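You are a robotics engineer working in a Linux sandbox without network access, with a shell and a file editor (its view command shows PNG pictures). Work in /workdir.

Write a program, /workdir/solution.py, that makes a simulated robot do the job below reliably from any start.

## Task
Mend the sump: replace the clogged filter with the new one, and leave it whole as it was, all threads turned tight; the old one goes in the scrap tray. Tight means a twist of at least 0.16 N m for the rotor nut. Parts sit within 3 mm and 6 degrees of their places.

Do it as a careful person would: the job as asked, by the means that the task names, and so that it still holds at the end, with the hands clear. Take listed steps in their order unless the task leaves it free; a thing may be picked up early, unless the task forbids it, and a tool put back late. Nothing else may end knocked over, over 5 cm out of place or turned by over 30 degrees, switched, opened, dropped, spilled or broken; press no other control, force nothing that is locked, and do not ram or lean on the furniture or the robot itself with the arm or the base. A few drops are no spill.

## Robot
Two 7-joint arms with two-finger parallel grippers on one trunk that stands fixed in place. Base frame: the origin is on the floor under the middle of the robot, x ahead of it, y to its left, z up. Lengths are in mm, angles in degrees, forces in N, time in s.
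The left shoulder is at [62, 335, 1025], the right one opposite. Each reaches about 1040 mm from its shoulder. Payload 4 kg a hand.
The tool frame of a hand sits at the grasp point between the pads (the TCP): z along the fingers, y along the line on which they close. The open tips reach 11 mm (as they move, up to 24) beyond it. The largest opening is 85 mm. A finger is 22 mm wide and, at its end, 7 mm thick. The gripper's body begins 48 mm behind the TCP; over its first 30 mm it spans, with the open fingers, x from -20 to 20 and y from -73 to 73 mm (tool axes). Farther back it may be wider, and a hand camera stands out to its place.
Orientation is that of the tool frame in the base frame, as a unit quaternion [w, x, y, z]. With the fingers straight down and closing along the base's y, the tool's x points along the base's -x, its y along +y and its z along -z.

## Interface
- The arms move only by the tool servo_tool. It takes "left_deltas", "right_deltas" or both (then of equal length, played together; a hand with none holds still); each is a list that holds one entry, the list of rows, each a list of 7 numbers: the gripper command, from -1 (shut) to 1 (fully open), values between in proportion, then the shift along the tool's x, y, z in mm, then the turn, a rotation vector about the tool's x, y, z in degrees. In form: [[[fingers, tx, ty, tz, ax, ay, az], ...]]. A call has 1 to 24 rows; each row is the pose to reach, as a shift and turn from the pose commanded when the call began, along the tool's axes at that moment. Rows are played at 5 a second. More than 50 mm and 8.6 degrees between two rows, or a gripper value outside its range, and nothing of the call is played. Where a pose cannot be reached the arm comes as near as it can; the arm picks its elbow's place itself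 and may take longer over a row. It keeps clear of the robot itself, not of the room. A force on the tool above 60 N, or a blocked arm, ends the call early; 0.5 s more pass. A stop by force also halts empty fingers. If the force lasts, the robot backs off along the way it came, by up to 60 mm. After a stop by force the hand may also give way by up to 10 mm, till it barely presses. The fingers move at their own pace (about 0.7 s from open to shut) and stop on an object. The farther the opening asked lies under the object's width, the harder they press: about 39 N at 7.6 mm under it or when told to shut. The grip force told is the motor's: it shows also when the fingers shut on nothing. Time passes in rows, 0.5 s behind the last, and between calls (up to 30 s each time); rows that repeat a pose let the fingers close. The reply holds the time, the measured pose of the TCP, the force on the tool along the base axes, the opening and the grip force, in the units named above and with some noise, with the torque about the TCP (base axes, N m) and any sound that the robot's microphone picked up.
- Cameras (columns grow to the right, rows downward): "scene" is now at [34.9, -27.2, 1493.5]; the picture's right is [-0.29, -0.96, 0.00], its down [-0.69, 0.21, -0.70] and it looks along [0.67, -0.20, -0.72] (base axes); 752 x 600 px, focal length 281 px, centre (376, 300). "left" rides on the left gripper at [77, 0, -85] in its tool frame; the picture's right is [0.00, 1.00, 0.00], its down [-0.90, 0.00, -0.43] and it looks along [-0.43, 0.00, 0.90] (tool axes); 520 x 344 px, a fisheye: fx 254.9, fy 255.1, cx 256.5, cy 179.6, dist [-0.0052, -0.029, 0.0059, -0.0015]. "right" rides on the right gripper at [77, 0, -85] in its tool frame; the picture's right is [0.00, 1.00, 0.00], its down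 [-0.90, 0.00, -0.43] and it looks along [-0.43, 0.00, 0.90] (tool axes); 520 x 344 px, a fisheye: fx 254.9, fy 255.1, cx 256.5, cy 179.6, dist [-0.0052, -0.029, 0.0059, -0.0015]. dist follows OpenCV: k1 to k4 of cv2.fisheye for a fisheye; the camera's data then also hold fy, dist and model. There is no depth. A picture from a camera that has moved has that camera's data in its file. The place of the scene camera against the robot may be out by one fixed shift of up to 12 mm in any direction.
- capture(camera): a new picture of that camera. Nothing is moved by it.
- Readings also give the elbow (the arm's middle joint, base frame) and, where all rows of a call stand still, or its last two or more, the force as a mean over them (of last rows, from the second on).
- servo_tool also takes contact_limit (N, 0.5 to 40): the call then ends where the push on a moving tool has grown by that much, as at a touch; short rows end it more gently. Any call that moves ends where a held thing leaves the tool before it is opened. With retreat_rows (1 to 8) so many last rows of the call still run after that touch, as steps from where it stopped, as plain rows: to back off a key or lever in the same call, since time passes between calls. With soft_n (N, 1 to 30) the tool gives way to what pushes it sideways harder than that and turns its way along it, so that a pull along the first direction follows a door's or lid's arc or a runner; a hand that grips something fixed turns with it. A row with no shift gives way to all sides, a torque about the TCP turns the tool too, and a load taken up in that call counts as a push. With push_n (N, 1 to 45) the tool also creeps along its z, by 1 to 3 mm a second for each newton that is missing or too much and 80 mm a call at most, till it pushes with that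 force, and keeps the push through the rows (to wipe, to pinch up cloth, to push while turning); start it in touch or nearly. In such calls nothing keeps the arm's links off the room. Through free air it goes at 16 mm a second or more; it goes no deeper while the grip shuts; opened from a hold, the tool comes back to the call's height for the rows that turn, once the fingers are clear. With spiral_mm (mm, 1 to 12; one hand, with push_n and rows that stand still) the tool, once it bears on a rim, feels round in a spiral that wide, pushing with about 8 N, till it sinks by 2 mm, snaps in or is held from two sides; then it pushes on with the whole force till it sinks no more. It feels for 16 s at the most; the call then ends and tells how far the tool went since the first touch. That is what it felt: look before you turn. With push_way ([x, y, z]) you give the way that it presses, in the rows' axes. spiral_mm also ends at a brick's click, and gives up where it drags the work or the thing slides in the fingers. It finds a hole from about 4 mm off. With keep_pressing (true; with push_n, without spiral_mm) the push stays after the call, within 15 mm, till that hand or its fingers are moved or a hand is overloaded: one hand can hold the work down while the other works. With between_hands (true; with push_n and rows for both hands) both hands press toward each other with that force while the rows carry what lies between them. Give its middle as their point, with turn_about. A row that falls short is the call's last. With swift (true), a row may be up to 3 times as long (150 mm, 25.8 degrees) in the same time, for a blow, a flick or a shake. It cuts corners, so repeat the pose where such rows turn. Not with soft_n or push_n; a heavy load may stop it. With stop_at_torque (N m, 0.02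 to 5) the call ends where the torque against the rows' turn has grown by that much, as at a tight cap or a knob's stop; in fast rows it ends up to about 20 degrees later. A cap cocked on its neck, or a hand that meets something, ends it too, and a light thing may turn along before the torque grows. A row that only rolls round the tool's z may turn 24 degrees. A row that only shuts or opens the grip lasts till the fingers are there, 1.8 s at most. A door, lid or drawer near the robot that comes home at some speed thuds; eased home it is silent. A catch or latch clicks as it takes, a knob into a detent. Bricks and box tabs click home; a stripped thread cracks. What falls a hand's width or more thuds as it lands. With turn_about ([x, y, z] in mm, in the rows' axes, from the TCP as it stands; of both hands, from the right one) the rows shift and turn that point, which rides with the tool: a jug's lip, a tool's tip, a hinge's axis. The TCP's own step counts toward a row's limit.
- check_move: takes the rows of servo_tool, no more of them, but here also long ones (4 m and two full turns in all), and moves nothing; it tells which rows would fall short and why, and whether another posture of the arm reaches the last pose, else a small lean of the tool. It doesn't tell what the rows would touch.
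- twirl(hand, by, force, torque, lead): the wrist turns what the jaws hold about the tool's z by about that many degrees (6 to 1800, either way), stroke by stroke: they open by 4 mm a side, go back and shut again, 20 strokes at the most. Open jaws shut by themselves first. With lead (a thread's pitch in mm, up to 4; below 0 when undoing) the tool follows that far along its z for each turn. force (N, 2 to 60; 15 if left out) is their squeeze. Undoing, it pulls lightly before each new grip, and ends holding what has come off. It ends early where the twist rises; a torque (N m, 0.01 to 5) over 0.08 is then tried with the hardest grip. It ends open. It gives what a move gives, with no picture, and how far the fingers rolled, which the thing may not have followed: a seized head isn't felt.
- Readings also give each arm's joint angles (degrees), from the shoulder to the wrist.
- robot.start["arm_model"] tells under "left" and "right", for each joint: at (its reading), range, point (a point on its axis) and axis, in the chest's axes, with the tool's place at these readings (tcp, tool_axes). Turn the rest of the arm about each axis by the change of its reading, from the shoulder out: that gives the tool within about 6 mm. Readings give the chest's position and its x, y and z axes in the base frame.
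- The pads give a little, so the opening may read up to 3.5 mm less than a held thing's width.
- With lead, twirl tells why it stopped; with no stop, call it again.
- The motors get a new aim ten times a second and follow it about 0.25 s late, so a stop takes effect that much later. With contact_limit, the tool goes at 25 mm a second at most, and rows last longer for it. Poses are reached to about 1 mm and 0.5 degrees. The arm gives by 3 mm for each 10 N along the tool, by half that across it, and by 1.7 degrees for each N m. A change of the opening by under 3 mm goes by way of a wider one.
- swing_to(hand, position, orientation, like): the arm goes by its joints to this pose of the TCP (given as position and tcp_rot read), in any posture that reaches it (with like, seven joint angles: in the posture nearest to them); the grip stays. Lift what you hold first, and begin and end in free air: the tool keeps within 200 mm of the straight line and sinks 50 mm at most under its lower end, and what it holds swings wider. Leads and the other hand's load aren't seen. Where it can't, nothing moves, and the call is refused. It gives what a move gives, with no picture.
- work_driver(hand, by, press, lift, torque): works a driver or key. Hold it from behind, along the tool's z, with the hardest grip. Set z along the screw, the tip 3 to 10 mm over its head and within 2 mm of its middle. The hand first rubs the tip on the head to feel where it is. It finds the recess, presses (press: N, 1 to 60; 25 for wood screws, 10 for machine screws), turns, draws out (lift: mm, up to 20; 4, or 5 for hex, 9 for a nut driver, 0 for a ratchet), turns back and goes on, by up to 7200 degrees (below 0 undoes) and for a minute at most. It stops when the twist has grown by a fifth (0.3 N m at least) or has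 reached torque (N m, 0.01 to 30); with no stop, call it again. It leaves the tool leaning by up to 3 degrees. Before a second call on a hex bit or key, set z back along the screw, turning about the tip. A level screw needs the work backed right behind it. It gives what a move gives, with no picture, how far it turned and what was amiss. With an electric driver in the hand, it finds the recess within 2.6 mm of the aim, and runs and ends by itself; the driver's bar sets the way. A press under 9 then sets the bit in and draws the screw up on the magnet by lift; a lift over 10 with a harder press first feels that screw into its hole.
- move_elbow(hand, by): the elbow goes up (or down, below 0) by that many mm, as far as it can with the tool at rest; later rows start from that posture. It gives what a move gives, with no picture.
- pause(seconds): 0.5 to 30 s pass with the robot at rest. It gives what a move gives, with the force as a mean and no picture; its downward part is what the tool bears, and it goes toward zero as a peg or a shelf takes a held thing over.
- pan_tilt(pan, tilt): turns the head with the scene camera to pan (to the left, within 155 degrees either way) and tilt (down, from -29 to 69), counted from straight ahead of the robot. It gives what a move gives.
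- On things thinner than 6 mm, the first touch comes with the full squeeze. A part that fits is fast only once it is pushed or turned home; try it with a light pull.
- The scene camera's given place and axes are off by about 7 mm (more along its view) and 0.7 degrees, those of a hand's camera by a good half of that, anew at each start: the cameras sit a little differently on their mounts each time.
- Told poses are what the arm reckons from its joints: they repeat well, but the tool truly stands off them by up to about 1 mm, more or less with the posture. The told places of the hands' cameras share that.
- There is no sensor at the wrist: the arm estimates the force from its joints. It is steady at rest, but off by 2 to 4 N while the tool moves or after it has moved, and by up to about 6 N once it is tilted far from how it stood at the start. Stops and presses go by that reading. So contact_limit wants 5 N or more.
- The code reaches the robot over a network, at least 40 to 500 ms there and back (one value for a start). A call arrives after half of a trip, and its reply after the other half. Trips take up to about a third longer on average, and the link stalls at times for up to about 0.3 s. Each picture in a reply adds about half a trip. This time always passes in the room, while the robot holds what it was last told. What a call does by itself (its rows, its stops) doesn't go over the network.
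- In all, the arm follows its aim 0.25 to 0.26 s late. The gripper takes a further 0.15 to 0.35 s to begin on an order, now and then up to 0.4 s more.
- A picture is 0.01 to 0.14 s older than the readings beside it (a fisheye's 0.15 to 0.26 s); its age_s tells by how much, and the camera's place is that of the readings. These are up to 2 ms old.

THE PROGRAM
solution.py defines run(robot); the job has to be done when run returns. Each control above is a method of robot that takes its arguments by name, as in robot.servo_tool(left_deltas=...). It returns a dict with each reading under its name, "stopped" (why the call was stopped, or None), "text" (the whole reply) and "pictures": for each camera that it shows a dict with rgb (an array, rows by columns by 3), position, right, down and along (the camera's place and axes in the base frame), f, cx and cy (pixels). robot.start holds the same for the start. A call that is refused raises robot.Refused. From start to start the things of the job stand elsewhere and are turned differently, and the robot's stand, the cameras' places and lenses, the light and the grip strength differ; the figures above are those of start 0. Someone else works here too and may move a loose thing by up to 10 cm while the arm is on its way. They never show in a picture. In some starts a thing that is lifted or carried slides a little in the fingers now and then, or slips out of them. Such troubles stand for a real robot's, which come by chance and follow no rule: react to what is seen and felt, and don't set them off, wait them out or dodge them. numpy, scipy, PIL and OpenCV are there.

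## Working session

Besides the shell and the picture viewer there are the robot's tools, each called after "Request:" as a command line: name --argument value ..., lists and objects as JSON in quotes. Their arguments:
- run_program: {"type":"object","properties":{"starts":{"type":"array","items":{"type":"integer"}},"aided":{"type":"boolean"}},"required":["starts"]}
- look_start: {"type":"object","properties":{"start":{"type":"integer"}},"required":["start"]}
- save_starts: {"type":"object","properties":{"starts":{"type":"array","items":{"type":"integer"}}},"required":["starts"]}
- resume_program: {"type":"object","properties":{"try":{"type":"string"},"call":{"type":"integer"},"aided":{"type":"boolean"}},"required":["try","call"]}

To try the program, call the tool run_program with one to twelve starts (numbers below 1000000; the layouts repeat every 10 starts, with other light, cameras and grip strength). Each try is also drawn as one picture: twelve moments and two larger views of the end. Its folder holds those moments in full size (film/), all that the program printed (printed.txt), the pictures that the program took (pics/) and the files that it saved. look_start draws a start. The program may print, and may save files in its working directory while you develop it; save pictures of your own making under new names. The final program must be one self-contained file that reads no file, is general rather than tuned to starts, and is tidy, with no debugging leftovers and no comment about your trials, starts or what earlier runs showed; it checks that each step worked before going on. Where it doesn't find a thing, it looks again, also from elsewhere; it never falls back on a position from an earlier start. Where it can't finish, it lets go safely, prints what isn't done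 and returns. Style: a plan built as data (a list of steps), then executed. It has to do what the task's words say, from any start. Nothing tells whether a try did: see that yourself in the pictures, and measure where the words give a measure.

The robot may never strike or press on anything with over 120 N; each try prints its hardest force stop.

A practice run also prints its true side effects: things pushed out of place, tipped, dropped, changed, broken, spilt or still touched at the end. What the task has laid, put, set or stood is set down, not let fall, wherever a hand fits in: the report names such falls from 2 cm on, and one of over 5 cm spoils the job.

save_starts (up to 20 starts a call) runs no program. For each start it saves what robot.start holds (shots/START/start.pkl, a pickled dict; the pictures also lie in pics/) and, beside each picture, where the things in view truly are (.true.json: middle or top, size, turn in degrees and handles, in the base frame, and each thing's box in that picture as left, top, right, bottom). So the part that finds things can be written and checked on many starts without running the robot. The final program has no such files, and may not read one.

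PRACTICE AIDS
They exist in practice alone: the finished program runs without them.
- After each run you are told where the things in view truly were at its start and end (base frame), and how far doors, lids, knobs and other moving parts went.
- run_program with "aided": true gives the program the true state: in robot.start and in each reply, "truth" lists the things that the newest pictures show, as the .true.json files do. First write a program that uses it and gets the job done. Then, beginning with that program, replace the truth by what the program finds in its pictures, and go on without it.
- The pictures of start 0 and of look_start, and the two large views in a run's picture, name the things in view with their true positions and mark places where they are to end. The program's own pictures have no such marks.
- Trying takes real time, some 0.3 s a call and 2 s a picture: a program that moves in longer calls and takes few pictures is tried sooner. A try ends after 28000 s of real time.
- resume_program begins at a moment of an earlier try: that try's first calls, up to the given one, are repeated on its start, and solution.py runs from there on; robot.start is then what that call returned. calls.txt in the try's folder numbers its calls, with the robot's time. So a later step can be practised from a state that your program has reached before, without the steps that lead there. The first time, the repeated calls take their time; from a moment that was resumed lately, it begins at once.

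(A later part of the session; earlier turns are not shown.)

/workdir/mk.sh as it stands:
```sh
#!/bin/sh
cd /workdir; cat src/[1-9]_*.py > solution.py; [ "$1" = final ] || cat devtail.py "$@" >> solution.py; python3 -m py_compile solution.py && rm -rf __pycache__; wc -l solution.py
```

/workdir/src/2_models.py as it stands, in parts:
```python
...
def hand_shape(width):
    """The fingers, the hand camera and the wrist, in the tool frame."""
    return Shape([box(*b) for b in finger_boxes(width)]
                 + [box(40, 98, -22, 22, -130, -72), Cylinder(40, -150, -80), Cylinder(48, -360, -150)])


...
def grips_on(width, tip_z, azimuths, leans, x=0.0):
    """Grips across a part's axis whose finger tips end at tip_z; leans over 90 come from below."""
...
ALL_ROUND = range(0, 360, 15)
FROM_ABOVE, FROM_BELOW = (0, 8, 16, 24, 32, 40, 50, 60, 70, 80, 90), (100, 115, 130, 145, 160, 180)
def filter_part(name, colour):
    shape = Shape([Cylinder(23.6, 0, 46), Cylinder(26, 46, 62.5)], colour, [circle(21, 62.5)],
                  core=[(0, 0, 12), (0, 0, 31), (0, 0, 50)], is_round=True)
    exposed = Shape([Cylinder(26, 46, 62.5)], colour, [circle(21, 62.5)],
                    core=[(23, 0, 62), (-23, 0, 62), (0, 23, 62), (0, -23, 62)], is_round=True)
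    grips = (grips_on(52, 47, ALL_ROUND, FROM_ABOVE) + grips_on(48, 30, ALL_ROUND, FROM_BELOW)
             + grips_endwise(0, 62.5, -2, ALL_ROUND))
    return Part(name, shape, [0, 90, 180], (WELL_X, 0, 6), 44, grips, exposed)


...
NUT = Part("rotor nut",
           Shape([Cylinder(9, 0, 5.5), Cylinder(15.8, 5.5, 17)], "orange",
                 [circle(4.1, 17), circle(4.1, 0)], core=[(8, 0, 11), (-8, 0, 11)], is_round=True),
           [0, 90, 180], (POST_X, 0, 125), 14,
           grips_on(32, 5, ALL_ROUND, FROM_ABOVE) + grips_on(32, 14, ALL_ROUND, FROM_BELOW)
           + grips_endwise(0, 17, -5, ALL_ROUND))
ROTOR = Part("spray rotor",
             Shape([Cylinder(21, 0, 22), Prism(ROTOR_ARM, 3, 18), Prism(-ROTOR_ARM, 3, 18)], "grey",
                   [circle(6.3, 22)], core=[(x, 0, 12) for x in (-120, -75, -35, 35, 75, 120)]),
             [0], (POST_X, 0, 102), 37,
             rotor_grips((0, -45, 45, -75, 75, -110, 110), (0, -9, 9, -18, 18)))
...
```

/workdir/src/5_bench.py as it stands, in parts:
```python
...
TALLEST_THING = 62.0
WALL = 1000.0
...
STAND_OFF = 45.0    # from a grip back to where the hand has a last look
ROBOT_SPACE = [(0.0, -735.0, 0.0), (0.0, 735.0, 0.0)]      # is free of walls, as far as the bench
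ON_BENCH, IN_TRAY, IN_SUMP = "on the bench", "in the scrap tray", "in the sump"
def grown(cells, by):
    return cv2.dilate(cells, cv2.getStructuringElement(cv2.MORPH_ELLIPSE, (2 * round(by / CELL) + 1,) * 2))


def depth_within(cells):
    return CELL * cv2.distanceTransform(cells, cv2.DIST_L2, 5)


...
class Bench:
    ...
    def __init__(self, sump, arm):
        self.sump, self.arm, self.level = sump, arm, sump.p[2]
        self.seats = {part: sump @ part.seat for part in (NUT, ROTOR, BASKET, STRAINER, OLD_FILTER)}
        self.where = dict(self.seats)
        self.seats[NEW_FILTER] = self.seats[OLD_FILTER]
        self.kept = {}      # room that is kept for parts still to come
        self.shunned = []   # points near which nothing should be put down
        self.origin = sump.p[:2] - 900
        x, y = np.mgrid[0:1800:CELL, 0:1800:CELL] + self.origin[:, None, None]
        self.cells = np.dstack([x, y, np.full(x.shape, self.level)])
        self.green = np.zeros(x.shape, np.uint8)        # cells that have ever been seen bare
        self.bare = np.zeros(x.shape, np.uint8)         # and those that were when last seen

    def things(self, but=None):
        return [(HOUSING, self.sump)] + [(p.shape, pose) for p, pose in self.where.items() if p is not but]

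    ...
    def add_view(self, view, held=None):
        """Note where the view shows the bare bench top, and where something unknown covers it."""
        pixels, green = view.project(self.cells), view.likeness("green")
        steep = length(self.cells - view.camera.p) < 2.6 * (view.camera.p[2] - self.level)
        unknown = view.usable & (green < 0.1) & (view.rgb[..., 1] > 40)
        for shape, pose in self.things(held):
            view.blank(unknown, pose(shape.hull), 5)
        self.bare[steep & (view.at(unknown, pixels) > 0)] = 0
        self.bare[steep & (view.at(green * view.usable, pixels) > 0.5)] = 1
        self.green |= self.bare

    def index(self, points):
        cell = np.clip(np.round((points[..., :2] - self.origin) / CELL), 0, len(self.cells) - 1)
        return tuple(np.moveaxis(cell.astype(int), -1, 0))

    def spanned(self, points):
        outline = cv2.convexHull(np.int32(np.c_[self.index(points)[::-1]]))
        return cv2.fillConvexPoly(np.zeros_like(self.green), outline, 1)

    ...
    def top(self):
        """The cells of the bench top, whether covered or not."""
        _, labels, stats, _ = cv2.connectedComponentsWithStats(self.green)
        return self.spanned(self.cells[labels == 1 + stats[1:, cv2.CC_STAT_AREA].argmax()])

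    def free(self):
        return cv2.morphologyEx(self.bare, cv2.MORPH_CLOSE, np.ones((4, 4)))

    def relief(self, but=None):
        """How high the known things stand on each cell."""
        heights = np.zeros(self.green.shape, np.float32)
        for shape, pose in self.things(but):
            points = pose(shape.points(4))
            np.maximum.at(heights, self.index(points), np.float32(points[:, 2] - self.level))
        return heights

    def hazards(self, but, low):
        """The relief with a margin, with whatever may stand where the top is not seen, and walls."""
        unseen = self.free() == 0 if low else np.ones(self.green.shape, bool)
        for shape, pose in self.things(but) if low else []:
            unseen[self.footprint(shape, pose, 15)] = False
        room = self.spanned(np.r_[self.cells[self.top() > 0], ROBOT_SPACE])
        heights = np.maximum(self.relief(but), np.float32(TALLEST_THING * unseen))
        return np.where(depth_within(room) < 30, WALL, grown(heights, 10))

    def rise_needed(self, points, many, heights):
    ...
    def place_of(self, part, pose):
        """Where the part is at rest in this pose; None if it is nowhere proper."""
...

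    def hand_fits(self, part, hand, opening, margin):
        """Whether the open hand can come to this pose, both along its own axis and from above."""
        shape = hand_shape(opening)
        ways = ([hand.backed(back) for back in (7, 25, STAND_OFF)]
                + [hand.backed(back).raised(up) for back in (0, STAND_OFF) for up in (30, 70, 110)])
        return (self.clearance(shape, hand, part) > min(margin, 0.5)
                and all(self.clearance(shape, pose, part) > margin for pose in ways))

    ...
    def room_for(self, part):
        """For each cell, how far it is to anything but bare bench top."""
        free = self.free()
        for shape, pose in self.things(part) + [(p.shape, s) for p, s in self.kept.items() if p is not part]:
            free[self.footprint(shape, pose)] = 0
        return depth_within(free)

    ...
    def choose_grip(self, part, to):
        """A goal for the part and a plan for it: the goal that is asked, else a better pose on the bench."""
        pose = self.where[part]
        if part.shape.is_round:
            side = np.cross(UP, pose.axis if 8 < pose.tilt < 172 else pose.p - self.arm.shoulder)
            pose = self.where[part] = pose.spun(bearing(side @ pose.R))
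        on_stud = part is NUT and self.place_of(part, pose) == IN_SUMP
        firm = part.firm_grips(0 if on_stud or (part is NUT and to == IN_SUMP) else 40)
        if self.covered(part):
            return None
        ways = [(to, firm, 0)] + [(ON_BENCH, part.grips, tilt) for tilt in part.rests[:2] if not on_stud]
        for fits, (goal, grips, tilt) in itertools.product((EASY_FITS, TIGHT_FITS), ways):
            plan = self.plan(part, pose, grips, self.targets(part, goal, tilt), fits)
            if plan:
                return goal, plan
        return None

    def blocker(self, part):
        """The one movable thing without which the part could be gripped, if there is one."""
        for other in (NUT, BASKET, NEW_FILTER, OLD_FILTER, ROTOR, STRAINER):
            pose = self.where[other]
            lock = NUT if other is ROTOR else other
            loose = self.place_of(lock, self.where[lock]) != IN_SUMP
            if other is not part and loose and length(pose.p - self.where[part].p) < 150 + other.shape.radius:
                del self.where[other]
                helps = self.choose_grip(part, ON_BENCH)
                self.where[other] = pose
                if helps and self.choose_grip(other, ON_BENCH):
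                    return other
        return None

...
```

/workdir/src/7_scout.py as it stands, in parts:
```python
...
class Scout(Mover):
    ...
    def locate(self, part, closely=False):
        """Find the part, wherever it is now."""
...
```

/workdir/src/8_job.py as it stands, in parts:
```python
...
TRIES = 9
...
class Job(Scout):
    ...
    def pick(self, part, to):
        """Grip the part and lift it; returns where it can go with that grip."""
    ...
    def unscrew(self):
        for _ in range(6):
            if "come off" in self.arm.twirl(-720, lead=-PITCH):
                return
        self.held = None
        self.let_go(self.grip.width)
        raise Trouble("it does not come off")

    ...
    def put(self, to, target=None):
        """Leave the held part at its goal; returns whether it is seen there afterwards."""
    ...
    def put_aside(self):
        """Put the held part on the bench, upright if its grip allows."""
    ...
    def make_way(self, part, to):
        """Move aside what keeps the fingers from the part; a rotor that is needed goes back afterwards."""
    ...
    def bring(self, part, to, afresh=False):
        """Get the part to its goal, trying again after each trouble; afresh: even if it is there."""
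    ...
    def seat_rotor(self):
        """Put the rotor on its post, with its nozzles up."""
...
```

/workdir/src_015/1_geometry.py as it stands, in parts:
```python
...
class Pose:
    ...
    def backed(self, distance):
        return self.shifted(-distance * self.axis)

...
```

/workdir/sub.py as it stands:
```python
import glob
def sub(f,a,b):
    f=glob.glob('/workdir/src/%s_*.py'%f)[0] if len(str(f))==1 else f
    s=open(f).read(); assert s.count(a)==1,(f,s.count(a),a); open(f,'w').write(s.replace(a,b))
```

```bash
cd /workdir && cat src/8_job.py; cat devtail.py; cat drop.py; cat t9.py
```

```text
# ---------------------------------------------------------------- handling the parts

TRIES = 9
PITCH = 1.25
TIGHT = 0.35            # N m, about twice what the nut needs
ROTOR_UPSET = Pose((0, 0, 22), rot(x=180))


class Job(Scout):
    """Picks the parts up, and puts them down or builds them in."""

    def approach(self, hand):
        """From the stand-off, bring the open fingers round what they are to grip."""
        near = hand.backed(STAND_OFF - 15)
        self.check_free(self.arm.move(near, 8))
        self.arm.settle(near, 0.8)
        if self.feel(hand, 4) > 2.5:
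            self.arm.move(near, 8)
            raise Trouble("the fingers met something on the way to it")
        self.arm.settle(hand)

    def reach_for(self, part, to):
        """Bring the fingers round the part; returns the grip, and where it can go with that."""
        bench = self.bench
        for _ in range(4):
            choice = bench.choose_grip(part, to)
            if not choice:
                raise Blocked("it cannot be gripped where it lies")
            via, (grip, opening, target) = choice
            before = bench.where[part]
            self.travel(grip.taking(before).backed(STAND_OFF), opening)
            score, pose = self.recognise(part, [self.snap()], before)
            if score < MAYBE:
                raise Trouble("it is no longer where it was seen")
            bench.where[part] = pose
            if max(before.apart(pose)) < 6:
                self.approach(grip.taking(pose))
                return grip, via, target
        raise Trouble("it is not seen twice in the same place")

    def grasp(self, part, grip):
        """Shut the fingers on the part; it is drawn to the middle between them."""
        arm = self.arm
        arm.set_opening(0)
        if abs(arm.width - grip.width + 1) > 4:
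            self.let_go(grip.width)
            raise Trouble("the fingers did not close on it as they should")
        in_hand = grip.pose.inv() if grip.askew else arm.pose.inv() @ self.bench.where[part]
        between_pads = in_hand(grip.pose([0, 0, tip_reach(grip.width) - PAD_DEPTH]))
        self.held, self.grip = part, grip._replace(pose=in_hand.shifted([0, -between_pads[1], 0]).inv())

    def pick(self, part, to):
        """Grip the part and lift it; returns where it can go with that grip."""
        arm, bench = self.arm, self.bench
        grip, via, target = self.reach_for(part, to)
        pose = bench.where[part]
        self.grasp(part, grip)
        if part is NUT and bench.place_of(part, pose) == IN_SUMP:
            self.unscrew()
        elif bench.place_of(part, pose) == ON_BENCH:
            bench.bare[bench.footprint(part.shape, pose, 15)] = 1
        rise = bench.lift_from(part, self.held_pose(arm.pose))
        self.check_free(arm.move(arm.pose.raised(rise), 5, contact_limit=25))
        return via, target

    def unscrew(self):
        for _ in range(6):
            if "come off" in self.arm.twirl(-720, lead=-PITCH):
                return
        self.held = None
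        self.let_go(self.grip.width)
        raise Trouble("it does not come off")

    def aim(self, to, target):
        """The target as it was if that still serves, else a new one for the part as it is held."""
        bench, part = self.bench, self.held
        if target and to == IN_TRAY:
            target = Pose(bench.where[TRAY].raised(TRAY_FLOOR).p, target.R)
        if target and to == ON_BENCH and bench.room_for(part)[bench.footprint(part.shape, target)].min() < 5:
            target = None
        plan = (target and bench.plan(part, None, [self.grip], ([target], np.zeros(1)))
                or bench.plan(part, None, [self.grip], bench.targets(part, to)))
        if not plan:
            raise Trouble(f"as it is held it cannot be put {to}")
        return plan[2]

    def carry(self, to, target):
        """Take the held part to just over its target, with looks on the way; returns the target."""
        arm, bench = self.arm, self.bench
        for looks in range(12):
            target = self.aim(to, target)
            over = (target @ self.grip.pose).raised(bench.lift_from(self.held, target))
            gap = max(arm.pose.apart(over))
            if looks and gap < 12:
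                if gap > 2.5:
                    self.check_free(arm.move(over, 5, contact_limit=25))
                return target
            self.travel(over, leg=LEG)
            view = self.snap()
            if to == IN_TRAY and length(arm.pose.p - over.p) < 10:
                score, pose = self.recognise(TRAY, [view], bench.where[TRAY])
                bench.where[TRAY] = pose if score > MAYBE else self.locate(TRAY)
        raise Trouble(f"it cannot be carried to its place {to}")

    def put(self, to, target=None):
        """Leave the held part at its goal; returns whether it is seen there afterwards."""
        bench, part = self.bench, self.held
        target = self.carry(to, target)
        if to == IN_SUMP:
            self.insert(target)
        else:
            self.set_down(target)
        bench.kept.pop(part, None)
        self.let_go(self.grip.width)
        score, pose = self.recognise(part, [self.snap()], bench.where[part])
        if score > MAYBE:
            bench.where[part] = pose
        return score > SURE and bench.place_of(part, pose) == to

    def set_down(self, target):
        """Lower the held part till it stands."""
        for _ in range(2):
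            below = (target @ self.grip.pose).raised(-5)
            if self.feel(below, 2.5) < 11:
                return
            self.snap()
        raise Trouble("something is in the way under it")

    def insert(self, target):
        """Lower the held part into its seat, feeling round for it where it meets a rim."""
        arm, part = self.arm, self.held

        def left_to_go():
            return arm.pose.p[2] - (target @ self.grip.pose).p[2]

        home = 11 if part is NUT else 3
        arm.settle((target @ self.grip.pose).raised(part.entry + 6))
        self.feel((target @ self.grip.pose).raised(-4), 2.5)
        for _ in range(3):
            if left_to_go() > 12:
                self.snap()
            if left_to_go() > home:
                self.check_hold(arm.play([arm.pose] * 3, push_n=10, spiral_mm=4,
                                         push_way=[float(v) for v in -UP @ arm.pose.R]))
                self.feel(arm.pose.raised(-left_to_go() - 4), 2.5)
            if left_to_go() <= max(home, 9):
                return
        raise Trouble("it does not go in")

    def let_go(self, width):
        """Open the fingers and draw them back."""
        arm = self.arm
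        if self.held:
            self.bench.where[self.held], self.held = self.held_pose(arm.pose), None
        arm.set_opening(width + 10)
        arm.move(arm.within_reach(arm.pose.backed(STAND_OFF)), 8)

    def lower_and_let_go(self):
        if self.held:
            self.feel(self.arm.pose.raised(-250), 4)
            self.let_go(self.grip.width)

    def put_aside(self):
        """Put the held part on the bench, upright if its grip allows."""
        bench, part = self.bench, self.held
        for tilt in part.rests:
            plan = bench.plan(part, None, [self.grip], bench.spots(part, tilt))
            if plan:
                return self.put(ON_BENCH, plan[2])
        return self.lower_and_let_go()

    def make_way(self, part, to):
        """Move aside what keeps the fingers from the part; a rotor that is needed goes back afterwards."""
        bench, other = self.bench, self.bench.blocker(part)
        if other:
            seated = bench.place_of(other, bench.where[other]) == IN_SUMP
            bench.shunned.append(bench.where[part](part.shape.middle))
            self.bring(other, ON_BENCH, afresh=True)
            if seated:
                bench.kept[other] = bench.seats[other]
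                self.bring(part, ON_BENCH, afresh=True)
                if to == IN_SUMP:
                    self.seat_rotor()
            self.locate(part)

    def bring(self, part, to, afresh=False):
        """Get the part to its goal, trying again after each trouble; afresh: even if it is there."""
        bench, blocked = self.bench, False
        for attempt in range(TRIES):
            try:
                if self.held:
                    self.put_aside()
                self.locate(part, closely=attempt > 0)
                if blocked:
                    self.make_way(part, to)
                if bench.place_of(part, bench.where[part]) == to != IN_SUMP and (attempt or not afresh):
                    return
                blocked = False
                via, target = self.pick(part, to)
                if self.put(via, target) and via == to:
                    return
            except Trouble as trouble:
                print(f"{part.name}: {trouble}")
                blocked = isinstance(trouble, Blocked)
                if self.held:
                    bench.shunned.append(self.arm.pose.p)
                if isinstance(trouble, Missing) and attempt > 1:
                    break
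        raise Failure(f"the {part.name} could not be put {to}")

    def spin_rotor(self, goal):
        """Turn the rotor on its post, by one of its arms, till it lies like the goal; returns its pose."""
        arm, bench = self.arm, self.bench
        for _ in range(4):
            pose = turned_like(ROTOR, self.locate(ROTOR), goal)
            turn = twist(pose.R.T @ goal.R)
            if abs(turn) < 3:
                return pose
            grip = min(rotor_grips((-75, 75)), key=lambda g: arm.strain(pose @ g.pose, STAND_OFF)
                       + arm.strain(pose.spun(turn) @ g.pose, STAND_OFF))
            self.travel((pose @ grip.pose).backed(STAND_OFF), grip.width + 16)
            self.approach(pose @ grip.pose)
            arm.set_opening(grip.width + 2)
            turns = np.linspace(0, turn + math.copysign(1, turn), 2 + int(abs(turn) / 3))
            arm.play([pose.spun(angle) @ grip.pose for angle in turns], contact_limit=12)
            bench.where[ROTOR] = pose.spun(turn)
            self.let_go(grip.width)
        raise Trouble(f"the {ROTOR.name} does not stay as it is turned")

    def turn_rotor_over(self):
        """With the hand level, lift the rotor off its post by one end, roll it over and put it on again."""
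        arm, bench, post = self.arm, self.bench, self.bench.seats[ROTOR].p
        for aside, grip in itertools.product((50, 40, 60, 30), ROTOR_END_GRIPS):
            target = Pose(post, rot(z=arm.heading(post) - arm.sign * aside + 180))
            if all(bench.hand_fits(ROTOR, pose @ grip.pose, 36, 4) for pose in (target, target @ ROTOR_UPSET)):
                break
        else:
            raise Trouble("there is no room to turn it over")
        target = Pose(post, self.spin_rotor(target).R)
        bench.where[ROTOR] = target @ ROTOR_UPSET
        hand = grip.taking(bench.where[ROTOR])
        clear = hand.backed(2 * STAND_OFF)
        above = arm.facing(clear.raised(150).p)
        self.travel(above, 36)
        try:
            arm.swing(clear.raised(150))
            self.check_free(arm.move(clear, 10, contact_limit=25))
            self.approach(hand)
            self.grasp(ROTOR, grip)
            self.check_free(arm.move(hand.raised(60), 5, contact_limit=25))
            rolls = np.linspace(0, math.copysign(180, -arm.sign * arm.joints[6]), 24)
            self.check_free(arm.play([hand.raised(60).spun(roll) for roll in rolls]))
            self.snap()
            self.insert(target)
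            self.let_go(grip.width)
        finally:
            self.lower_and_let_go()
            arm.move(Pose(clear.p, arm.pose.R), 10, contact_limit=25)
            arm.move(arm.pose.raised(150), 20)
            arm.swing(above)
            bench.where[ROTOR] = turned_like(ROTOR, target, bench.seats[ROTOR])

    def seat_rotor(self):
        """Put the rotor on its post, with its nozzles up."""
        for _ in range(4):
            self.bring(ROTOR, IN_SUMP)
            pose = self.bench.where[ROTOR]
            try:
                views = filter(None, (self.look_at(pose.raised(22).p, wind) for wind in (0, 80, -80)))
                if any(nozzle_contrast(pose, view) > 0.06 for view in views):
                    return
                print(f"{ROTOR.name}: it is upside down")
                self.turn_rotor_over()
            except Trouble as trouble:
                print(f"{ROTOR.name}: {trouble}")
        raise Failure(f"the {ROTOR.name} could not be turned right side up")

    def turn_nut_home(self):
        """Turn the nut till the twist rises; returns whether it is then down on its seat."""
        arm, bench = self.arm, self.bench
        grip, _, _ = self.reach_for(NUT, IN_SUMP)
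        stops = (arm.twirl(720, lead=PITCH, torque=TIGHT) for _ in range(5))
        tight = any("torque" in stop for stop in stops) and "torque" in arm.twirl(60, lead=PITCH, torque=TIGHT)
        self.let_go(grip.width + 4)
        score, pose = self.find_seated(NUT, [self.snap()])
        bench.where[NUT] = pose
        return tight and score > SURE and pose.p[2] - bench.seats[NUT].p[2] < 3.5

    def tighten_nut(self):
        for _ in range(3):
            try:
                if self.turn_nut_home():
                    return
                print(f"{NUT.name}: it is not tight on its seat")
            except Trouble as trouble:
                print(f"{NUT.name}: {trouble}")
            self.bring(NUT, IN_SUMP)
        raise Failure(f"the {NUT.name} does not get tight")

    def align_rotor(self):
        self.spin_rotor(self.bench.seats[ROTOR])

    def withdraw(self):
        """Put down what is still held, and take the hand away."""
        try:
            if self.held:
                self.put_aside()
        except Trouble:
            self.lower_and_let_go()
        if self.bench:
            self.travel(self.arm.facing(self.arm.shoulder + [400, 0, 90]))


# ---------------------------------------------------------------- the plan

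PLAN = [
    ("find the sump, the new filter and the tray", Job.survey, ()),
    ("unscrew the rotor nut", Job.bring, (NUT, ON_BENCH)),
    ("lift off the spray rotor", Job.bring, (ROTOR, ON_BENCH)),
    ("take out the basket", Job.bring, (BASKET, ON_BENCH)),
    ("lift off the strainer", Job.bring, (STRAINER, ON_BENCH)),
    ("put the clogged filter in the scrap tray", Job.bring, (OLD_FILTER, IN_TRAY)),
    ("put the new filter in", Job.bring, (NEW_FILTER, IN_SUMP)),
    ("put the strainer back", Job.bring, (STRAINER, IN_SUMP)),
    ("put the basket back", Job.bring, (BASKET, IN_SUMP)),
    ("put the spray rotor back", Job.seat_rotor, ()),
    ("set the rotor nut on its stud", Job.bring, (NUT, IN_SUMP)),
    ("turn the rotor nut tight", Job.tighten_nut, ()),
    ("see that the rotor stands as it did", Job.align_rotor, ()),
    ("see that the clogged filter is still in the tray", Job.bring, (OLD_FILTER, IN_TRAY)),
]


def run(robot):
    job = Job(robot)
    for number, (_, action, arguments) in enumerate(PLAN):
        try:
            action(job, *arguments)
        except (Trouble, Failure) as trouble:
            print(f"Stopped: {trouble}. Not done: " + "; ".join(step[0] for step in PLAN[number:]) + ".")
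            break
    else:
        print("The filter is replaced and the sump is whole again.")
    try:
        job.withdraw()
    except Trouble as trouble:
        print(f"The hand could not be taken away: {trouble}.")


# ======== development logging
import pickle as _pk, time as _tm, traceback as _tb
_LOG=open('log.txt','w'); _VIEWS=[]; _ST={'t':0,'n':0,'truth':None,'pic':0}
def _log(*a):
    print('%3d %6.1f'%(_ST['n'],_ST['t']),*a,file=_LOG,flush=True)
def _ps(p): return 'None' if p is None else '%s y%.1f t%.1f'%(p.p.round(1),p.yaw,p.tilt)
def _tr(part):
    n={'new filter':'filter'}.get(part.name,part.name)
    for t in _ST['truth'] or []:
        if t['name']==n and 'centre' in t: return 'TRUE %s y%s t%s z%s'%(t['centre'],t['yaw'],t['tilt'],t['foot_top_z'][0])
    return ''
class _Robot:
    def __init__(s,r): s.r=r; s.start=r.start; s.Refused=r.Refused
    def __getattr__(s,k):
        f=getattr(s.r,k)
        def g(**a):
            try: r=f(**a)
            except s.Refused as e: _log('REFUSED',k,e); raise
            _ST['n']+=1; _ST['t']=r.get('time_s',_ST['t'])
            if k=='capture': _ST['truth']=r.get('truth'); _ST['pic']=r['pictures'][a['camera']]; _ST['cam']=a['camera']
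            else:
                o={x:(y if not isinstance(y,list) else '') for x,y in a.items() if not x.endswith('deltas')}
                rows=a.get('right_deltas') or a.get('left_deltas')
                extra=[l for l in r['text'].split('\n') if l.split(':')[0] not in r and l.strip()]
                snd={x:r[x] for x in r if 'sound' in x or 'heard' in x}
                _log('   .',k,len(rows[0]) if rows else '',o or '',r['right_position'],'F',r['right_force'],'w',r['right_width'],'q',[round(q) for q in r['right_joint angles']],*(['STOP:',r['stopped']] if r['stopped'] else []),snd or '',' | '.join(extra)[:300])
                new={x:r[x] for x in r if x not in s.start and x not in snd and 'allow a turn' not in x and 'mean force' not in x and 'stopped in' not in x}
                if new: _log('     +',new)
            return r
        return g
def _wrap(cls,name,after):
    f=getattr(cls,name)
    def g(self,*a,**k):
        t=_tm.process_time(); r=f(self,*a,**k); after(self,a,r,_tm.process_time()-t); return r
    setattr(cls,name,g)
def _snap(j,a,v,dt):
    b=j.bench; T=lambda p:(p.p,p.R)
    pic=dict(_ST['pic']); pic['rgb']=cv2.imencode('.png',np.asarray(pic['rgb']))[1]
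    _pk.dump(dict(pic=pic,cast=j.casts[_ST['cam']],hand=T(v.hand),camera=T(v.camera),w=(a[0] if a else j.arm).width,held=j.held and j.held.name,
        grip=j.held and T(j.grip.pose),where=b and {p.name:T(q) for p,q in b.where.items()},sump=b and T(b.sump),truth=_ST['truth']),open('v%03d.pkl'%_ST['n'],'wb'))
_wrap(Scout,'snap',_snap)
_wrap(Scout,'measure_sump',lambda j,a,r,dt:_log('SUMP',_ps(r[0]),j.correction.p.round(1),_tr(STRAINER)))
_wrap(Scout,'recognise',lambda j,a,r,dt:_log('SEE',a[0].name,'%.2f'%r[0],_ps(r[1]),_tr(a[0]),'%.1fs'%dt))
_wrap(Bench,'choose_grip',lambda j,a,r,dt:_log('PLAN',a[0].name,'NONE') if not r else _log('PLAN',a[0].name,r[0],'lean',r[1][0].lean,'cost',r[1][0].cost,'w %.0f'%r[1][0].width,'open',r[1][1],'wind %.0f'%j.arm.wind(j.where[a[0]]@r[1][0].pose),'->',_ps(r[1][2]),'wind %.0f'%j.arm.wind(r[1][2]@r[1][0].pose),'%.1fs'%dt))
_fih=find_in_hand
def find_in_hand(part,expected,pads,view):
    p=_fih(part,expected,pads,view); H=view.hand.R
    _log('INHAND',part.name,'%.2f'%merit(part.shape,p,[view]),'d',((p.p-expected.p)@H).round(1),'rot',(rotvec(p.R@expected.R.T)@H).round(1),_ps(p),_tr(part)); return p
_wrap(Job,'put',lambda j,a,r,dt:_log('PUT',a[0],r))
_ins=Job.insert
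def _insert(j,target):
    _log('INSERT',j.held.name,_ps(target),'hand',(target@j.grip.pose).p.round(1)); _ins(j,target)
Job.insert=_insert
_ti=Trouble.__init__
def _tinit(s,*a): _log('TROUBLE',*a); _ti(s,*a)
Trouble.__init__=_tinit
_run=run
def run(robot):
    try: _run(_Robot(robot))
    except Exception: _log(_tb.format_exc()); raise
    _log('END')
_nc=nozzle_contrast
def nozzle_contrast(p,v):
    r=_nc(p,v); _log('NOZZLES %.3f'%r,_tr(ROTOR)); return r
_wrap(Bench,'blocker',lambda j,a,r,dt:_log('BLOCKER',a[0].name,r and r.name))


# ======== practice only: let parts fall on purpose, to exercise the recovery
_RNG=np.random.default_rng(int(_tm.time()*1e6)%2**32); _D={'left':None,'job':None,'done':set()}
_P=0.4
_pick0=Job.pick
def _pick(j,part,to):
    _D['job']=j; key=(part.name,to); _D['left']=None
    if key not in _D['done']:
        _D['done'].add(key)
        if _RNG.random()<_P: _D['left']=int(_RNG.integers(2,75))
    return _pick0(j,part,to)
Job.pick=_pick
_ga=_Robot.__getattr__
def _ga2(s,k):
    g=_ga(s,k)
    if k!='servo_tool': return g
    def h(**a):
        j=_D['job']; rows=a.get('right_deltas',[[]])[0]
        if _D['left'] is not None and j.held and a.get('contact_limit')!=TOUCH and 'push_n' not in a:
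            i=_D['left']; _D['left']-=len(rows)
            if i<len(rows):
                _D['left']=None; _log('DROP',j.held.name,'row',i,'of',len(rows),'at',_ps(j.held_pose(j.arm.pose@Pose(rows[i][1:4],rot(*rows[i][4:])))))
                rows=[list(r) for r in rows[:i+4 if _RNG.random()<.5 else 24]]
                while len(rows)<min(i+4,24): rows.append(list(rows[-1]))
                for r in rows[min(i,20):i+4]: r[0]=(j.grip.width+8)/42.5-1
                r=g(right_deltas=[rows]); r=dict(r); r['stopped']='the held thing left the tool'; return r
        return g(**a)
    return h
_Robot.__getattr__=_ga2
del PLAN[11]
def _flip(j):
    _log('FORCED FLIP')
    try: j.turn_rotor_over()
    except Trouble as t: _log('flip failed',t)
    j.snap(); _log('FLIPPED',_tr(ROTOR))
if _RNG.random()<0.45: PLAN.insert(2,('flip',_flip,())); _P=0.15

# kinematic dry run of the whole plan: no pictures, everything is where it is believed to be
from dev import *
import sys
def dry(s,show=True):
    run='013_start%d'%s; J,v=rebuild(run,nums(run)[11]); b=J.bench; arm=J.arm
    b.keep_room([STRAINER,ROTOR,BASKET]); tracks=[]; T=[0,0]
    def play(poses,**o):
        T[0]+=0.2*len(poses)+0.5; T[1]+=1
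        prev=arm.pose
        for p in poses:
            d,a=prev.apart(p); assert d<=50 and a<=8.6,(d,a); prev=p
            if J.held:
                hp=J.held_pose(p); tracks.append((J.held,hp.p,b.height(J.held.shape,hp)))
        arm.pose=poses[-1]; arm.joints=[0]*6+[arm.wind(arm.pose)]
        if arm.opening==0: arm.width=G[0].width-1
        elif arm.opening: arm.width=arm.opening
        return None
    G=[None]; arm.play=play; arm.joints=[0]*6+[arm.wind(arm.pose)]
    rf=J.reach_for
    def reach(p,to):
        r=rf(p,to); G[0]=r[0]; return r
    J.reach_for=reach
    def feel(goal,step):
        arm.move(goal if not J.held else goal.raised(4.5),step); return 0
    J.feel=feel
    def snap(*a): T[0]+=1; T[1]+=1; return v
    J.snap=snap; J.recognise=lambda p,vs,near:(1.0,near); J.find_seated=lambda p,vs:(1.0,b.seats[p])
    import dev; seq=iter([0,0,0]*(s%2)+[1]*9); dev.nozzle_contrast=lambda p,v:next(seq)
    def swing_(goal): arm.pose=goal; arm.joints=[0]*6+[arm.wind(arm.pose)]; print('   swing',ps(goal),'wind %.0f'%arm.wind(goal),'reach %.0f'%length(arm.to_wrist(goal)))
    arm.swing=swing_; gr=J.grasp
    def grasp(p,g): G[0]=g; return gr(p,g)
    J.grasp=grasp
    J.unscrew=lambda:None; arm.twirl=lambda *a,**k:'torque'
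    for name,act,args in PLAN[1:]:
        t=time.process_time(); t0=T[0]; n=len(tracks)
        try: act(J,*args)
        except (Trouble,Failure) as e: print('   TROUBLE',name,e)
        tr=tracks[n:]
        L=sum(length(a[1][:2]-c[1][:2]) for a,c in zip(tr,tr[1:])); Hs=sum(length(a[1][:2]-c[1][:2]) for a,c in zip(tr,tr[1:]) if a[2]>35)
        if show: print('  %-50s cpu %.1f robot %.0f carry %.0f high %.0f'%(name,time.process_time()-t,T[0]-t0,L,Hs))
    J.withdraw(); print(s,'time',T)
    m=drawmap(b,text=str(s)).resize((1020,600),Image.NEAREST); d=ImageDraw.Draw(m)
    for p,q,h in tracks:
        i,j=(q[:2]-b.origin)/CELL; x,y=(284.5-j)*4,(274.5-i)*4; c={NUT:(255,140,0),ROTOR:(255,255,255),BASKET:(0,200,255),STRAINER:(255,255,0),OLD_FILTER:(0,0,0),NEW_FILTER:(255,0,255)}[p]
        r=1+h/30; d.ellipse([x-r,y-r,x+r,y+r],outline=c)
    return m.crop((0,170,1020,600))
tile([dry(int(s),len(sys.argv)<4) for s in sys.argv[1:]],'v/a.png',2)
```

```bash
cd /workdir && cp -r src src_016 && cat > e1.py <<'EOF'
from sub import sub
# A: walls
sub(5, """        self.bare = np.zeros(x.shape, np.uint8)         # and those that were when last seen
""", """        self.bare = np.zeros(x.shape, np.uint8)         # and those that were when last seen
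        self.walled = np.zeros(x.shape, bool)           # cells that a wall may stand on, or close by
""")
sub(5, """        self.green |= self.bare
""", """        self.green |= self.bare
        self.walled = depth_within(self.spanned(np.r_[self.cells[self.top() > 0], ROBOT_SPACE])) < 30
""")
sub(5, """        room = self.spanned(np.r_[self.cells[self.top() > 0], ROBOT_SPACE])
        heights = np.maximum(self.relief(but), np.float32(TALLEST_THING * unseen))
        return np.where(depth_within(room) < 30, WALL, grown(heights, 10))
""", """        heights = np.maximum(self.relief(but), np.float32(TALLEST_THING * unseen))
        return np.where(self.walled, WALL, grown(heights, 10))
""")
sub(5, """        shape = hand_shape(opening)
        ways = (""", """        shape, widest = hand_shape(opening), hand_shape(85).hull
        if any(self.walled[self.index(hand.backed(back)(widest))].any() for back in (0, STAND_OFF)):
            return False
        ways = (""")
sub(5, """        free = self.free()
        for shape, pose in self.things(part) +""", """        free = self.free() & ~self.walled
        for shape, pose in self.things(part) +""")
# B
sub(2, "grips_on(48, 30, ALL_ROUND, FROM_BELOW)", "grips_on(50, 30, ALL_ROUND, FROM_BELOW)")
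# D
sub(5, """    def hand_fits(self""", """    def seated(self, part):
        return self.place_of(part, self.where[part]) == IN_SUMP

    def hand_fits(self""")
sub(5, """        on_stud = part is NUT and self.place_of(part, pose) == IN_SUMP
""", """        on_stud = part is NUT and self.seated(NUT)
""")
sub(5, """            pose = self.where[other]
            lock = NUT if other is ROTOR else other
            loose = self.place_of(lock, self.where[lock]) != IN_SUMP
""", """            pose, loose = self.where[other], not self.seated(NUT if other is ROTOR else other)
""")
sub(8, """        if part is NUT and bench.place_of(part, pose) == IN_SUMP:
            self.unscrew()""", """        if part is NUT and bench.seated(NUT):
            self.unscrew()""")
sub(8, '''    def make_way(self, part, to):
        """Move aside what keeps the fingers from the part; a rotor that is needed goes back afterwards."""
        bench, other = self.bench, self.bench.blocker(part)
        if other:
            seated = bench.place_of(other, bench.where[other]) == IN_SUMP
            bench.shunned.append(bench.where[part](part.shape.middle))
            self.bring(other, ON_BENCH, afresh=True)
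            if seated:
                bench.kept[other] = bench.seats[other]
                self.bring(part, ON_BENCH, afresh=True)
                if to == IN_SUMP:
                    self.seat_rotor()
            self.locate(part)
''', '''    def make_way(self, part, to, other):
        """Move another part out of the way; a rotor that is needed goes back afterwards."""
        bench, seated = self.bench, self.bench.seated(other)
        bench.shunned.append(bench.where[part](part.shape.middle))
        self.bring(other, ON_BENCH, afresh=True)
        if seated:
            bench.kept[other] = bench.seats[other]
            try:
                self.bring(part, ON_BENCH, afresh=True)
            finally:
                if to == IN_SUMP and not self.held:
                    self.seat_rotor()

    def uncover(self, part, to, trouble):
        """Find the part anew after a trouble, and move what hides it or keeps the fingers from it."""
        bench = self.bench
        if self.held:
            self.put_aside()
        if isinstance(trouble, Missing) and part is NUT and bench.seated(ROTOR) and not bench.seated(NUT):
            bench.where[NUT] = bench.sump
            self.make_way(NUT, to, ROTOR)
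        self.locate(part, closely=True)
        other = isinstance(trouble, Blocked) and bench.blocker(part)
        if other:
            self.make_way(part, to, other)
            self.locate(part)
''')
sub(8, '''        bench, blocked = self.bench, False
        for attempt in range(TRIES):
            try:
                if self.held:
                    self.put_aside()
                self.locate(part, closely=attempt > 0)
                if blocked:
                    self.make_way(part, to)
                if bench.place_of(part, bench.where[part]) == to != IN_SUMP and (attempt or not afresh):
                    return
                blocked = False
                via, target = self.pick(part, to)
                if self.put(via, target) and via == to:
                    return
            except Trouble as trouble:
                print(f"{part.name}: {trouble}")
                blocked = isinstance(trouble, Blocked)
                if self.held:
''', '''        bench, last = self.bench, None
        for attempt in range(TRIES):
            try:
                if attempt or self.held:
                    self.uncover(part, to, last)
                else:
                    self.locate(part)
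                if bench.place_of(part, bench.where[part]) == to != IN_SUMP and (attempt or not afresh):
                    return
                last = None
                via, target = self.pick(part, to)
                if self.put(via, target) and via == to:
                    return
            except Trouble as trouble:
                print(f"{part.name}: {trouble}")
                last = trouble
                if self.held:
''')
EOF
python3 e1.py && ./mk.sh && cat dev.py && cat t23.py && ./hl 016_start6 170 | grep -n -i "nut" | head -60
```

```text
2025 solution.py
import glob,pickle,time,sys
from PIL import Image,ImageDraw
exec(''.join(open(f).read() for f in sorted(glob.glob('/workdir/src/[1-9]_*.py'))))
from geo import tile
def overlay(view,items,crop=None,s=2,text=''):
    H,W=view.usable.shape
    im=(255*(view.rgb/255.)**.7); im[view.usable==0]*=[1,.6,.6]
    m=Image.fromarray(im.astype('uint8')).resize((int(W*s),int(H*s)),Image.BICUBIC); d=ImageDraw.Draw(m)
    for shape,pose in items:
        if pose is None: continue
        P,T,o=shape.outline(pose.inv()(view.camera.p))
        for (u,v),k in zip((view.project(pose(P))+.5)*s,o): d.ellipse([u-.8,v-.8,u+.8,v+.8],fill=(255,0,0) if k else (255,255,0))
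    if crop: m=m.crop([int(k*s) for k in crop])
    ImageDraw.Draw(m).text((3,3),text,fill=(0,255,255)); return m
def ps(p): return 'None' if p is None else '%s yaw %.1f tilt %.1f'%(p.p.round(1),p.yaw,p.tilt)
def drawmap(b,extra=(),text=''):
    im=np.zeros(b.green.shape+(3,),np.uint8); im[b.top()>0]=(60,60,60); im[b.green>0]=(60,130,60)
    im[b.footprint(HOUSING,b.sump)]=(150,150,150)
    for p,pose in b.where.items():
        if b.height(p.shape,pose)<10: im[b.footprint(p.shape,pose)]=(200,60,60)
    for p,pose in b.kept.items(): im[b.footprint(p.shape,pose)]=(80,120,255)
    i,j=b.index(b.arm.shoulder); cv2.circle(im,(int(j),int(i)),140,(255,255,0),1)
    m=Image.fromarray(im[125:275,30:285][::-1,::-1]).resize((510,300),Image.NEAREST); ImageDraw.Draw(m).text((3,3),text); return m
PARTS={p.name:p for p in (NUT,ROTOR,BASKET,STRAINER,OLD_FILTER,NEW_FILTER,TRAY,LEAFLET)}
def V(run,n):
    d=pickle.load(open('/workdir/runs/%s/v%03d.pkl'%(run,n),'rb')); pic=dict(d['pic']); pic['rgb']=cv2.imdecode(pic['rgb'],1)
    v=View(pic,d['cast']); v.camera=Pose(*d['camera']); v.hand=Pose(*d['hand']); v.mask_fingers(d['w']); v.d=d
    v.where={PARTS[k]:Pose(*p) for k,p in (d['where'] or {}).items()}; v.sump=d['sump'] and Pose(*d['sump'])
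    v.held=d['held'] and PARTS[d['held']]; v.grip=d['held'] and Pose(*d['grip'])
    v.truth={('new filter' if t['name']=='filter' else t['name']):t for t in d['truth'] or [] if 'centre' in t}
    return v
def true_pose(v,part):
    t=v.truth.get(part.name)
    return t and Pose(t['centre'][:2]+[t['foot_top_z'][0]],rot(z=t['yaw']))
def nums(run): return sorted(int(f[-7:-4]) for f in glob.glob('/workdir/runs/%s/v*.pkl'%run))
def rectify(v,pose,z,xr,yr,s=5,grid=10):
    xs=np.arange(xr[0],xr[1],1/s); ys=np.arange(yr[1],yr[0],-1/s); X,Y=np.meshgrid(xs,ys)
    px=np.float32(v.project(pose(np.dstack([X,Y,np.full(X.shape,z)]))))
    im=cv2.remap(v.rgb,px[...,0],px[...,1],cv2.INTER_CUBIC); lo,hi=np.percentile(im,[1,99.5]); im=(np.clip((im-lo)/(hi-lo),0,1)**.8*255).astype('uint8')
    m=Image.fromarray(im); d=ImageDraw.Draw(m)
    for x in range(int(np.ceil(xr[0]/grid))*grid,xr[1],grid):
        d.text(((x-xr[0])*s-5,0),str(x),fill=(255,255,0))
        for y in range(int(np.ceil(yr[0]/grid))*grid,yr[1],grid):
            u,w=(x-xr[0])*s,(yr[1]-y)*s; d.ellipse([u-1,w-1,u+1,w+1],fill=(255,0,0))
    return m
def rebuild(run,n):
    s=int(run.split('start')[1])%10
    class R: start=pickle.load(open(f'/workdir/shots/{s}/start.pkl','rb'))
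    J=Job(R); J.arm=J.arms[1]; v=V(run,n); b=J.bench=Bench(v.sump,J.arm)
    ns=[k for k in nums(run) if k<=n]
    corr=v.told.inv()@v.camera
    for k in ns[1:]:
        u=V(run,k); u.camera=u.told@corr; b.add_view(u)
    b.where=dict(v.where); J.arm.pose=v.hand; J.arm.width=v.d['w']
    return J,v
from dev import *
import re
res={0:[],180:[]}
ring=Shape([Cylinder(15.8,5.5,17)],marks=[circle(9,17)],drawn=[])
for run in sorted(glob.glob('runs/01[3456]_*')):
    run=run[5:]
    for l in open('runs/%s/log.txt'%run):
        if 'SEE rotor nut' not in l or 'TRUE' not in l: continue
        n=int(l[:3]); m=re.search(r'nut (\S+) \[([^\]]*)\] y(\S+) t(\S+) TRUE \[([^\]]*)\] .* t(\d+) z(\S+)',l)
        if not m or float(m[1])<.7 or 5<float(m[4])<175 or 5<int(m[6])<175: continue
        v=V(run,n); p=Pose(np.array(m[2].split(),float)); 
        if float(m[4])>90: p=p.raised(-17)
        if length(p.p[:2]-np.array(eval(m[5]))[:2])>5: continue
        p=refine(NUT.shape,p,[v],(3,3,0.1,0,0,0))
        res[0 if int(m[6])<90 else 180].append((round(float(support(ring,p,[v])),2),run,n,int(length(p.p-v.camera.p))))
for k,r in res.items(): r.sort(); print(k,len(r),r[-8:] if k==0 else r[:12],np.median([x[0] for x in r]))
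4: 25   70.0 SEE rotor nut 1.08 [ 668.5 -250.   864.7] y-89.2 t0.0 TRUE [668.0, -250.0, 874.0] y-90.0 t0 z865.0 0.0s
5: 25   70.0 PLAN rotor nut on the bench lean 0 cost 0.0 w 32 open 48 wind 0 -> [ 653.2 -624.9  739.7] y60.0 t0.0 wind -3 0.1s
6: 27   72.2 SEE rotor nut 1.15 [ 668.1 -250.   864.7] y97.4 t0.0 TRUE [668.0, -250.0, 874.0] y-90.0 t0 z865.0 0.0s
7: 38  319.9 DROP rotor nut row 0 of 7 at [ 781.  -317.2  776.5] y-136.3 t0.2
9: 42  330.8 SEE rotor nut 0.99 [ 752.5 -279.8  756.7] y-99.6 t180.0 TRUE [753.0, -279.0, 748.0] y54.0 t180 z740.0 0.4s
10: 44  335.0 SEE rotor nut 1.04 [ 752.7 -279.2  739.7] y-143.5 t0.0 TRUE [753.0, -279.0, 748.0] y54.0 t180 z740.0 0.3s
11: 47  342.1 SEE rotor nut 0.96 [ 752.6 -280.   756.7] y-99.6 t180.0 TRUE [753.0, -279.0, 748.0] y54.0 t180 z740.0 0.3s
12: 47  342.1 SEE rotor nut 0.98 [ 752.8 -279.6  739.5] y-143.5 t0.0 TRUE [753.0, -279.0, 748.0] y54.0 t180 z740.0 0.0s
75:231  708.5 SEE rotor nut 1.08 [ 754.1 -279.6  739.5] y-143.5 t0.0 TRUE [753.0, -279.0, 748.0] y54.0 t180 z740.0 0.0s
76:231  708.5 PLAN rotor nut NONE
78:233  718.5 SEE rotor nut 1.08 [ 754.8 -279.8  739.5] y94.0 t0.0 TRUE [753.0, -279.0, 748.0] y54.0 t180 z740.0 0.0s
79:235  722.4 SEE rotor nut 1.03 [ 753.5 -279.4  739.5] y94.0 t0.0 TRUE [753.0, -279.0, 748.0] y54.0 t180 z740.0 0.0s
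80:238  729.2 SEE rotor nut 1.05 [ 754.1 -281.1  739.4] y94.0 t0.0 TRUE [753.0, -279.0, 748.0] y54.0 t180 z740.0 0.0s
81:238  729.2 SEE rotor nut 1.00 [ 753.9 -279.9  739.2] y94.0 t0.0 TRUE [753.0, -279.0, 748.0] y54.0 t180 z740.0 0.0s
82:238  729.2 PLAN rotor nut NONE
83:238  729.2 BLOCKER rotor nut None
84:238  729.2 PLAN rotor nut NONE
86:240  748.2 SEE rotor nut 1.05 [ 754.4 -279.6  739.2] y94.0 t0.0 TRUE [753.0, -279.0, 748.0] y54.0 t180 z740.0 0.0s
87:242  752.2 SEE rotor nut 1.02 [ 753.5 -279.6  739.1] y94.0 t0.0 TRUE [753.0, -279.0, 748.0] y54.0 t180 z740.0 0.0s
88:245  759.2 SEE rotor nut 1.07 [ 754.1 -280.8  739.1] y94.0 t0.0 TRUE [753.0, -279.0, 748.0] y54.0 t180 z740.0 0.0s
89:245  759.2 SEE rotor nut 1.03 [ 753.9 -279.9  738.9] y94.0 t0.0 TRUE [753.0, -279.0, 748.0] y54.0 t180 z740.0 0.0s
90:245  759.2 PLAN rotor nut NONE
91:245  759.2 BLOCKER rotor nut None
92:245  759.2 PLAN rotor nut NONE
94:247  777.1 SEE rotor nut 1.06 [ 754.6 -279.6  738.9] y94.0 t0.0 TRUE [753.0, -279.0, 748.0] y54.0 t180 z740.0 0.0s
95:249  781.0 SEE rotor nut 1.04 [ 753.6 -279.1  738.9] y94.0 t0.0 TRUE [753.0, -279.0, 748.0] y54.0 t180 z740.0 0.0s
96:252  787.8 SEE rotor nut 1.07 [ 753.9 -281.1  738.9] y94.0 t0.0 TRUE [753.0, -279.0, 748.0] y54.0 t180 z740.0 0.0s
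97:252  787.8 SEE rotor nut 1.01 [ 753.8 -279.9  738.6] y94.0 t0.0 TRUE [753.0, -279.0, 748.0] y54.0 t180 z740.0 0.0s
98:252  787.8 PLAN rotor nut NONE
99:252  787.8 BLOCKER rotor nut None
100:252  787.8 PLAN rotor nut NONE
102:254  805.9 SEE rotor nut 1.06 [ 754.5 -279.7  738.6] y94.0 t0.0 TRUE [753.0, -279.0, 748.0] y54.0 t180 z740.0 0.0s
103:256  809.8 SEE rotor nut 1.01 [ 753.5 -279.3  738.6] y94.0 t0.0 TRUE [753.0, -279.0, 748.0] y54.0 t180 z740.0 0.0s
104:259  816.6 SEE rotor nut 1.05 [ 754.  -280.4  738.6] y94.0 t0.0 TRUE [753.0, -279.0, 748.0] y54.0 t180 z740.0 0.0s
105:259  816.6 SEE rotor nut 1.05 [ 754.  -279.8  738.4] y94.0 t0.0 TRUE [753.0, -279.0, 748.0] y54.0 t180 z740.0 0.0s
106:259  816.6 PLAN rotor nut NONE
107:259  816.6 BLOCKER rotor nut None
108:259  816.6 PLAN rotor nut NONE
110:261  834.6 SEE rotor nut 1.05 [ 754.3 -279.4  738.4] y94.0 t0.0 TRUE [753.0, -279.0, 748.0] y54.0 t180 z740.0 0.0s
111:263  838.6 SEE rotor nut 1.01 [ 753.4 -279.6  738.3] y94.0 t0.0 TRUE [753.0, -279.0, 748.0] y54.0 t180 z740.0 0.0s
112:266  845.4 SEE rotor nut 1.06 [ 753.6 -280.8  738.4] y94.0 t0.0 TRUE [753.0, -279.0, 748.0] y54.0 t180 z740.0 0.0s
113:266  845.4 SEE rotor nut 1.03 [ 753.5 -279.9  738.2] y94.0 t0.0 TRUE [753.0, -279.0, 748.0] y54.0 t180 z740.0 0.0s
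114:266  845.4 PLAN rotor nut NONE
115:266  845.4 BLOCKER rotor nut None
116:266  845.4 PLAN rotor nut NONE
118:268  863.4 SEE rotor nut 1.04 [ 754.2 -279.5  738.2] y94.0 t0.0 TRUE [753.0, -279.0, 748.0] y54.0 t180 z740.0 0.0s
119:270  867.3 SEE rotor nut 1.03 [ 753.2 -279.5  738.2] y94.0 t0.0 TRUE [753.0, -279.0, 748.0] y54.0 t180 z740.0 0.0s
120:273  874.1 SEE rotor nut 1.07 [ 753.8 -280.7  738.2] y94.0 t0.0 TRUE [753.0, -279.0, 748.0] y54.0 t180 z740.0 0.0s
121:273  874.1 SEE rotor nut 1.05 [ 753.6 -279.8  737.9] y94.0 t0.0 TRUE [753.0, -279.0, 748.0] y54.0 t180 z740.0 0.0s
122:273  874.1 PLAN rotor nut NONE
123:273  874.1 BLOCKER rotor nut None
124:273  874.1 PLAN rotor nut NONE
126:275  892.6 SEE rotor nut 1.05 [ 754.2 -279.7  737.9] y94.0 t0.0 TRUE [753.0, -279.0, 748.0] y54.0 t180 z740.0 0.0s
127:277  896.6 SEE rotor nut 1.03 [ 753.5 -279.7  737.9] y94.0 t0.0 TRUE [753.0, -279.0, 748.0] y54.0 t180 z740.0 0.0s
128:280  903.4 SEE rotor nut 1.04 [ 753.8 -280.6  737.9] y94.0 t0.0 TRUE [753.0, -279.0, 748.0] y54.0 t180 z740.0 0.0s
129:280  903.4 SEE rotor nut 1.05 [ 753.8 -279.9  737.7] y94.0 t0.0 TRUE [753.0, -279.0, 748.0] y54.0 t180 z740.0 0.0s
130:280  903.4 PLAN rotor nut NONE
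131:280  903.4 BLOCKER rotor nut None
132:280  903.4 PLAN rotor nut NONE
134:282  920.9 SEE rotor nut 1.06 [ 754.2 -279.4  737.7] y94.0 t0.0 TRUE [753.0, -279.0, 748.0] y54.0 t180 z740.0 0.0s
```

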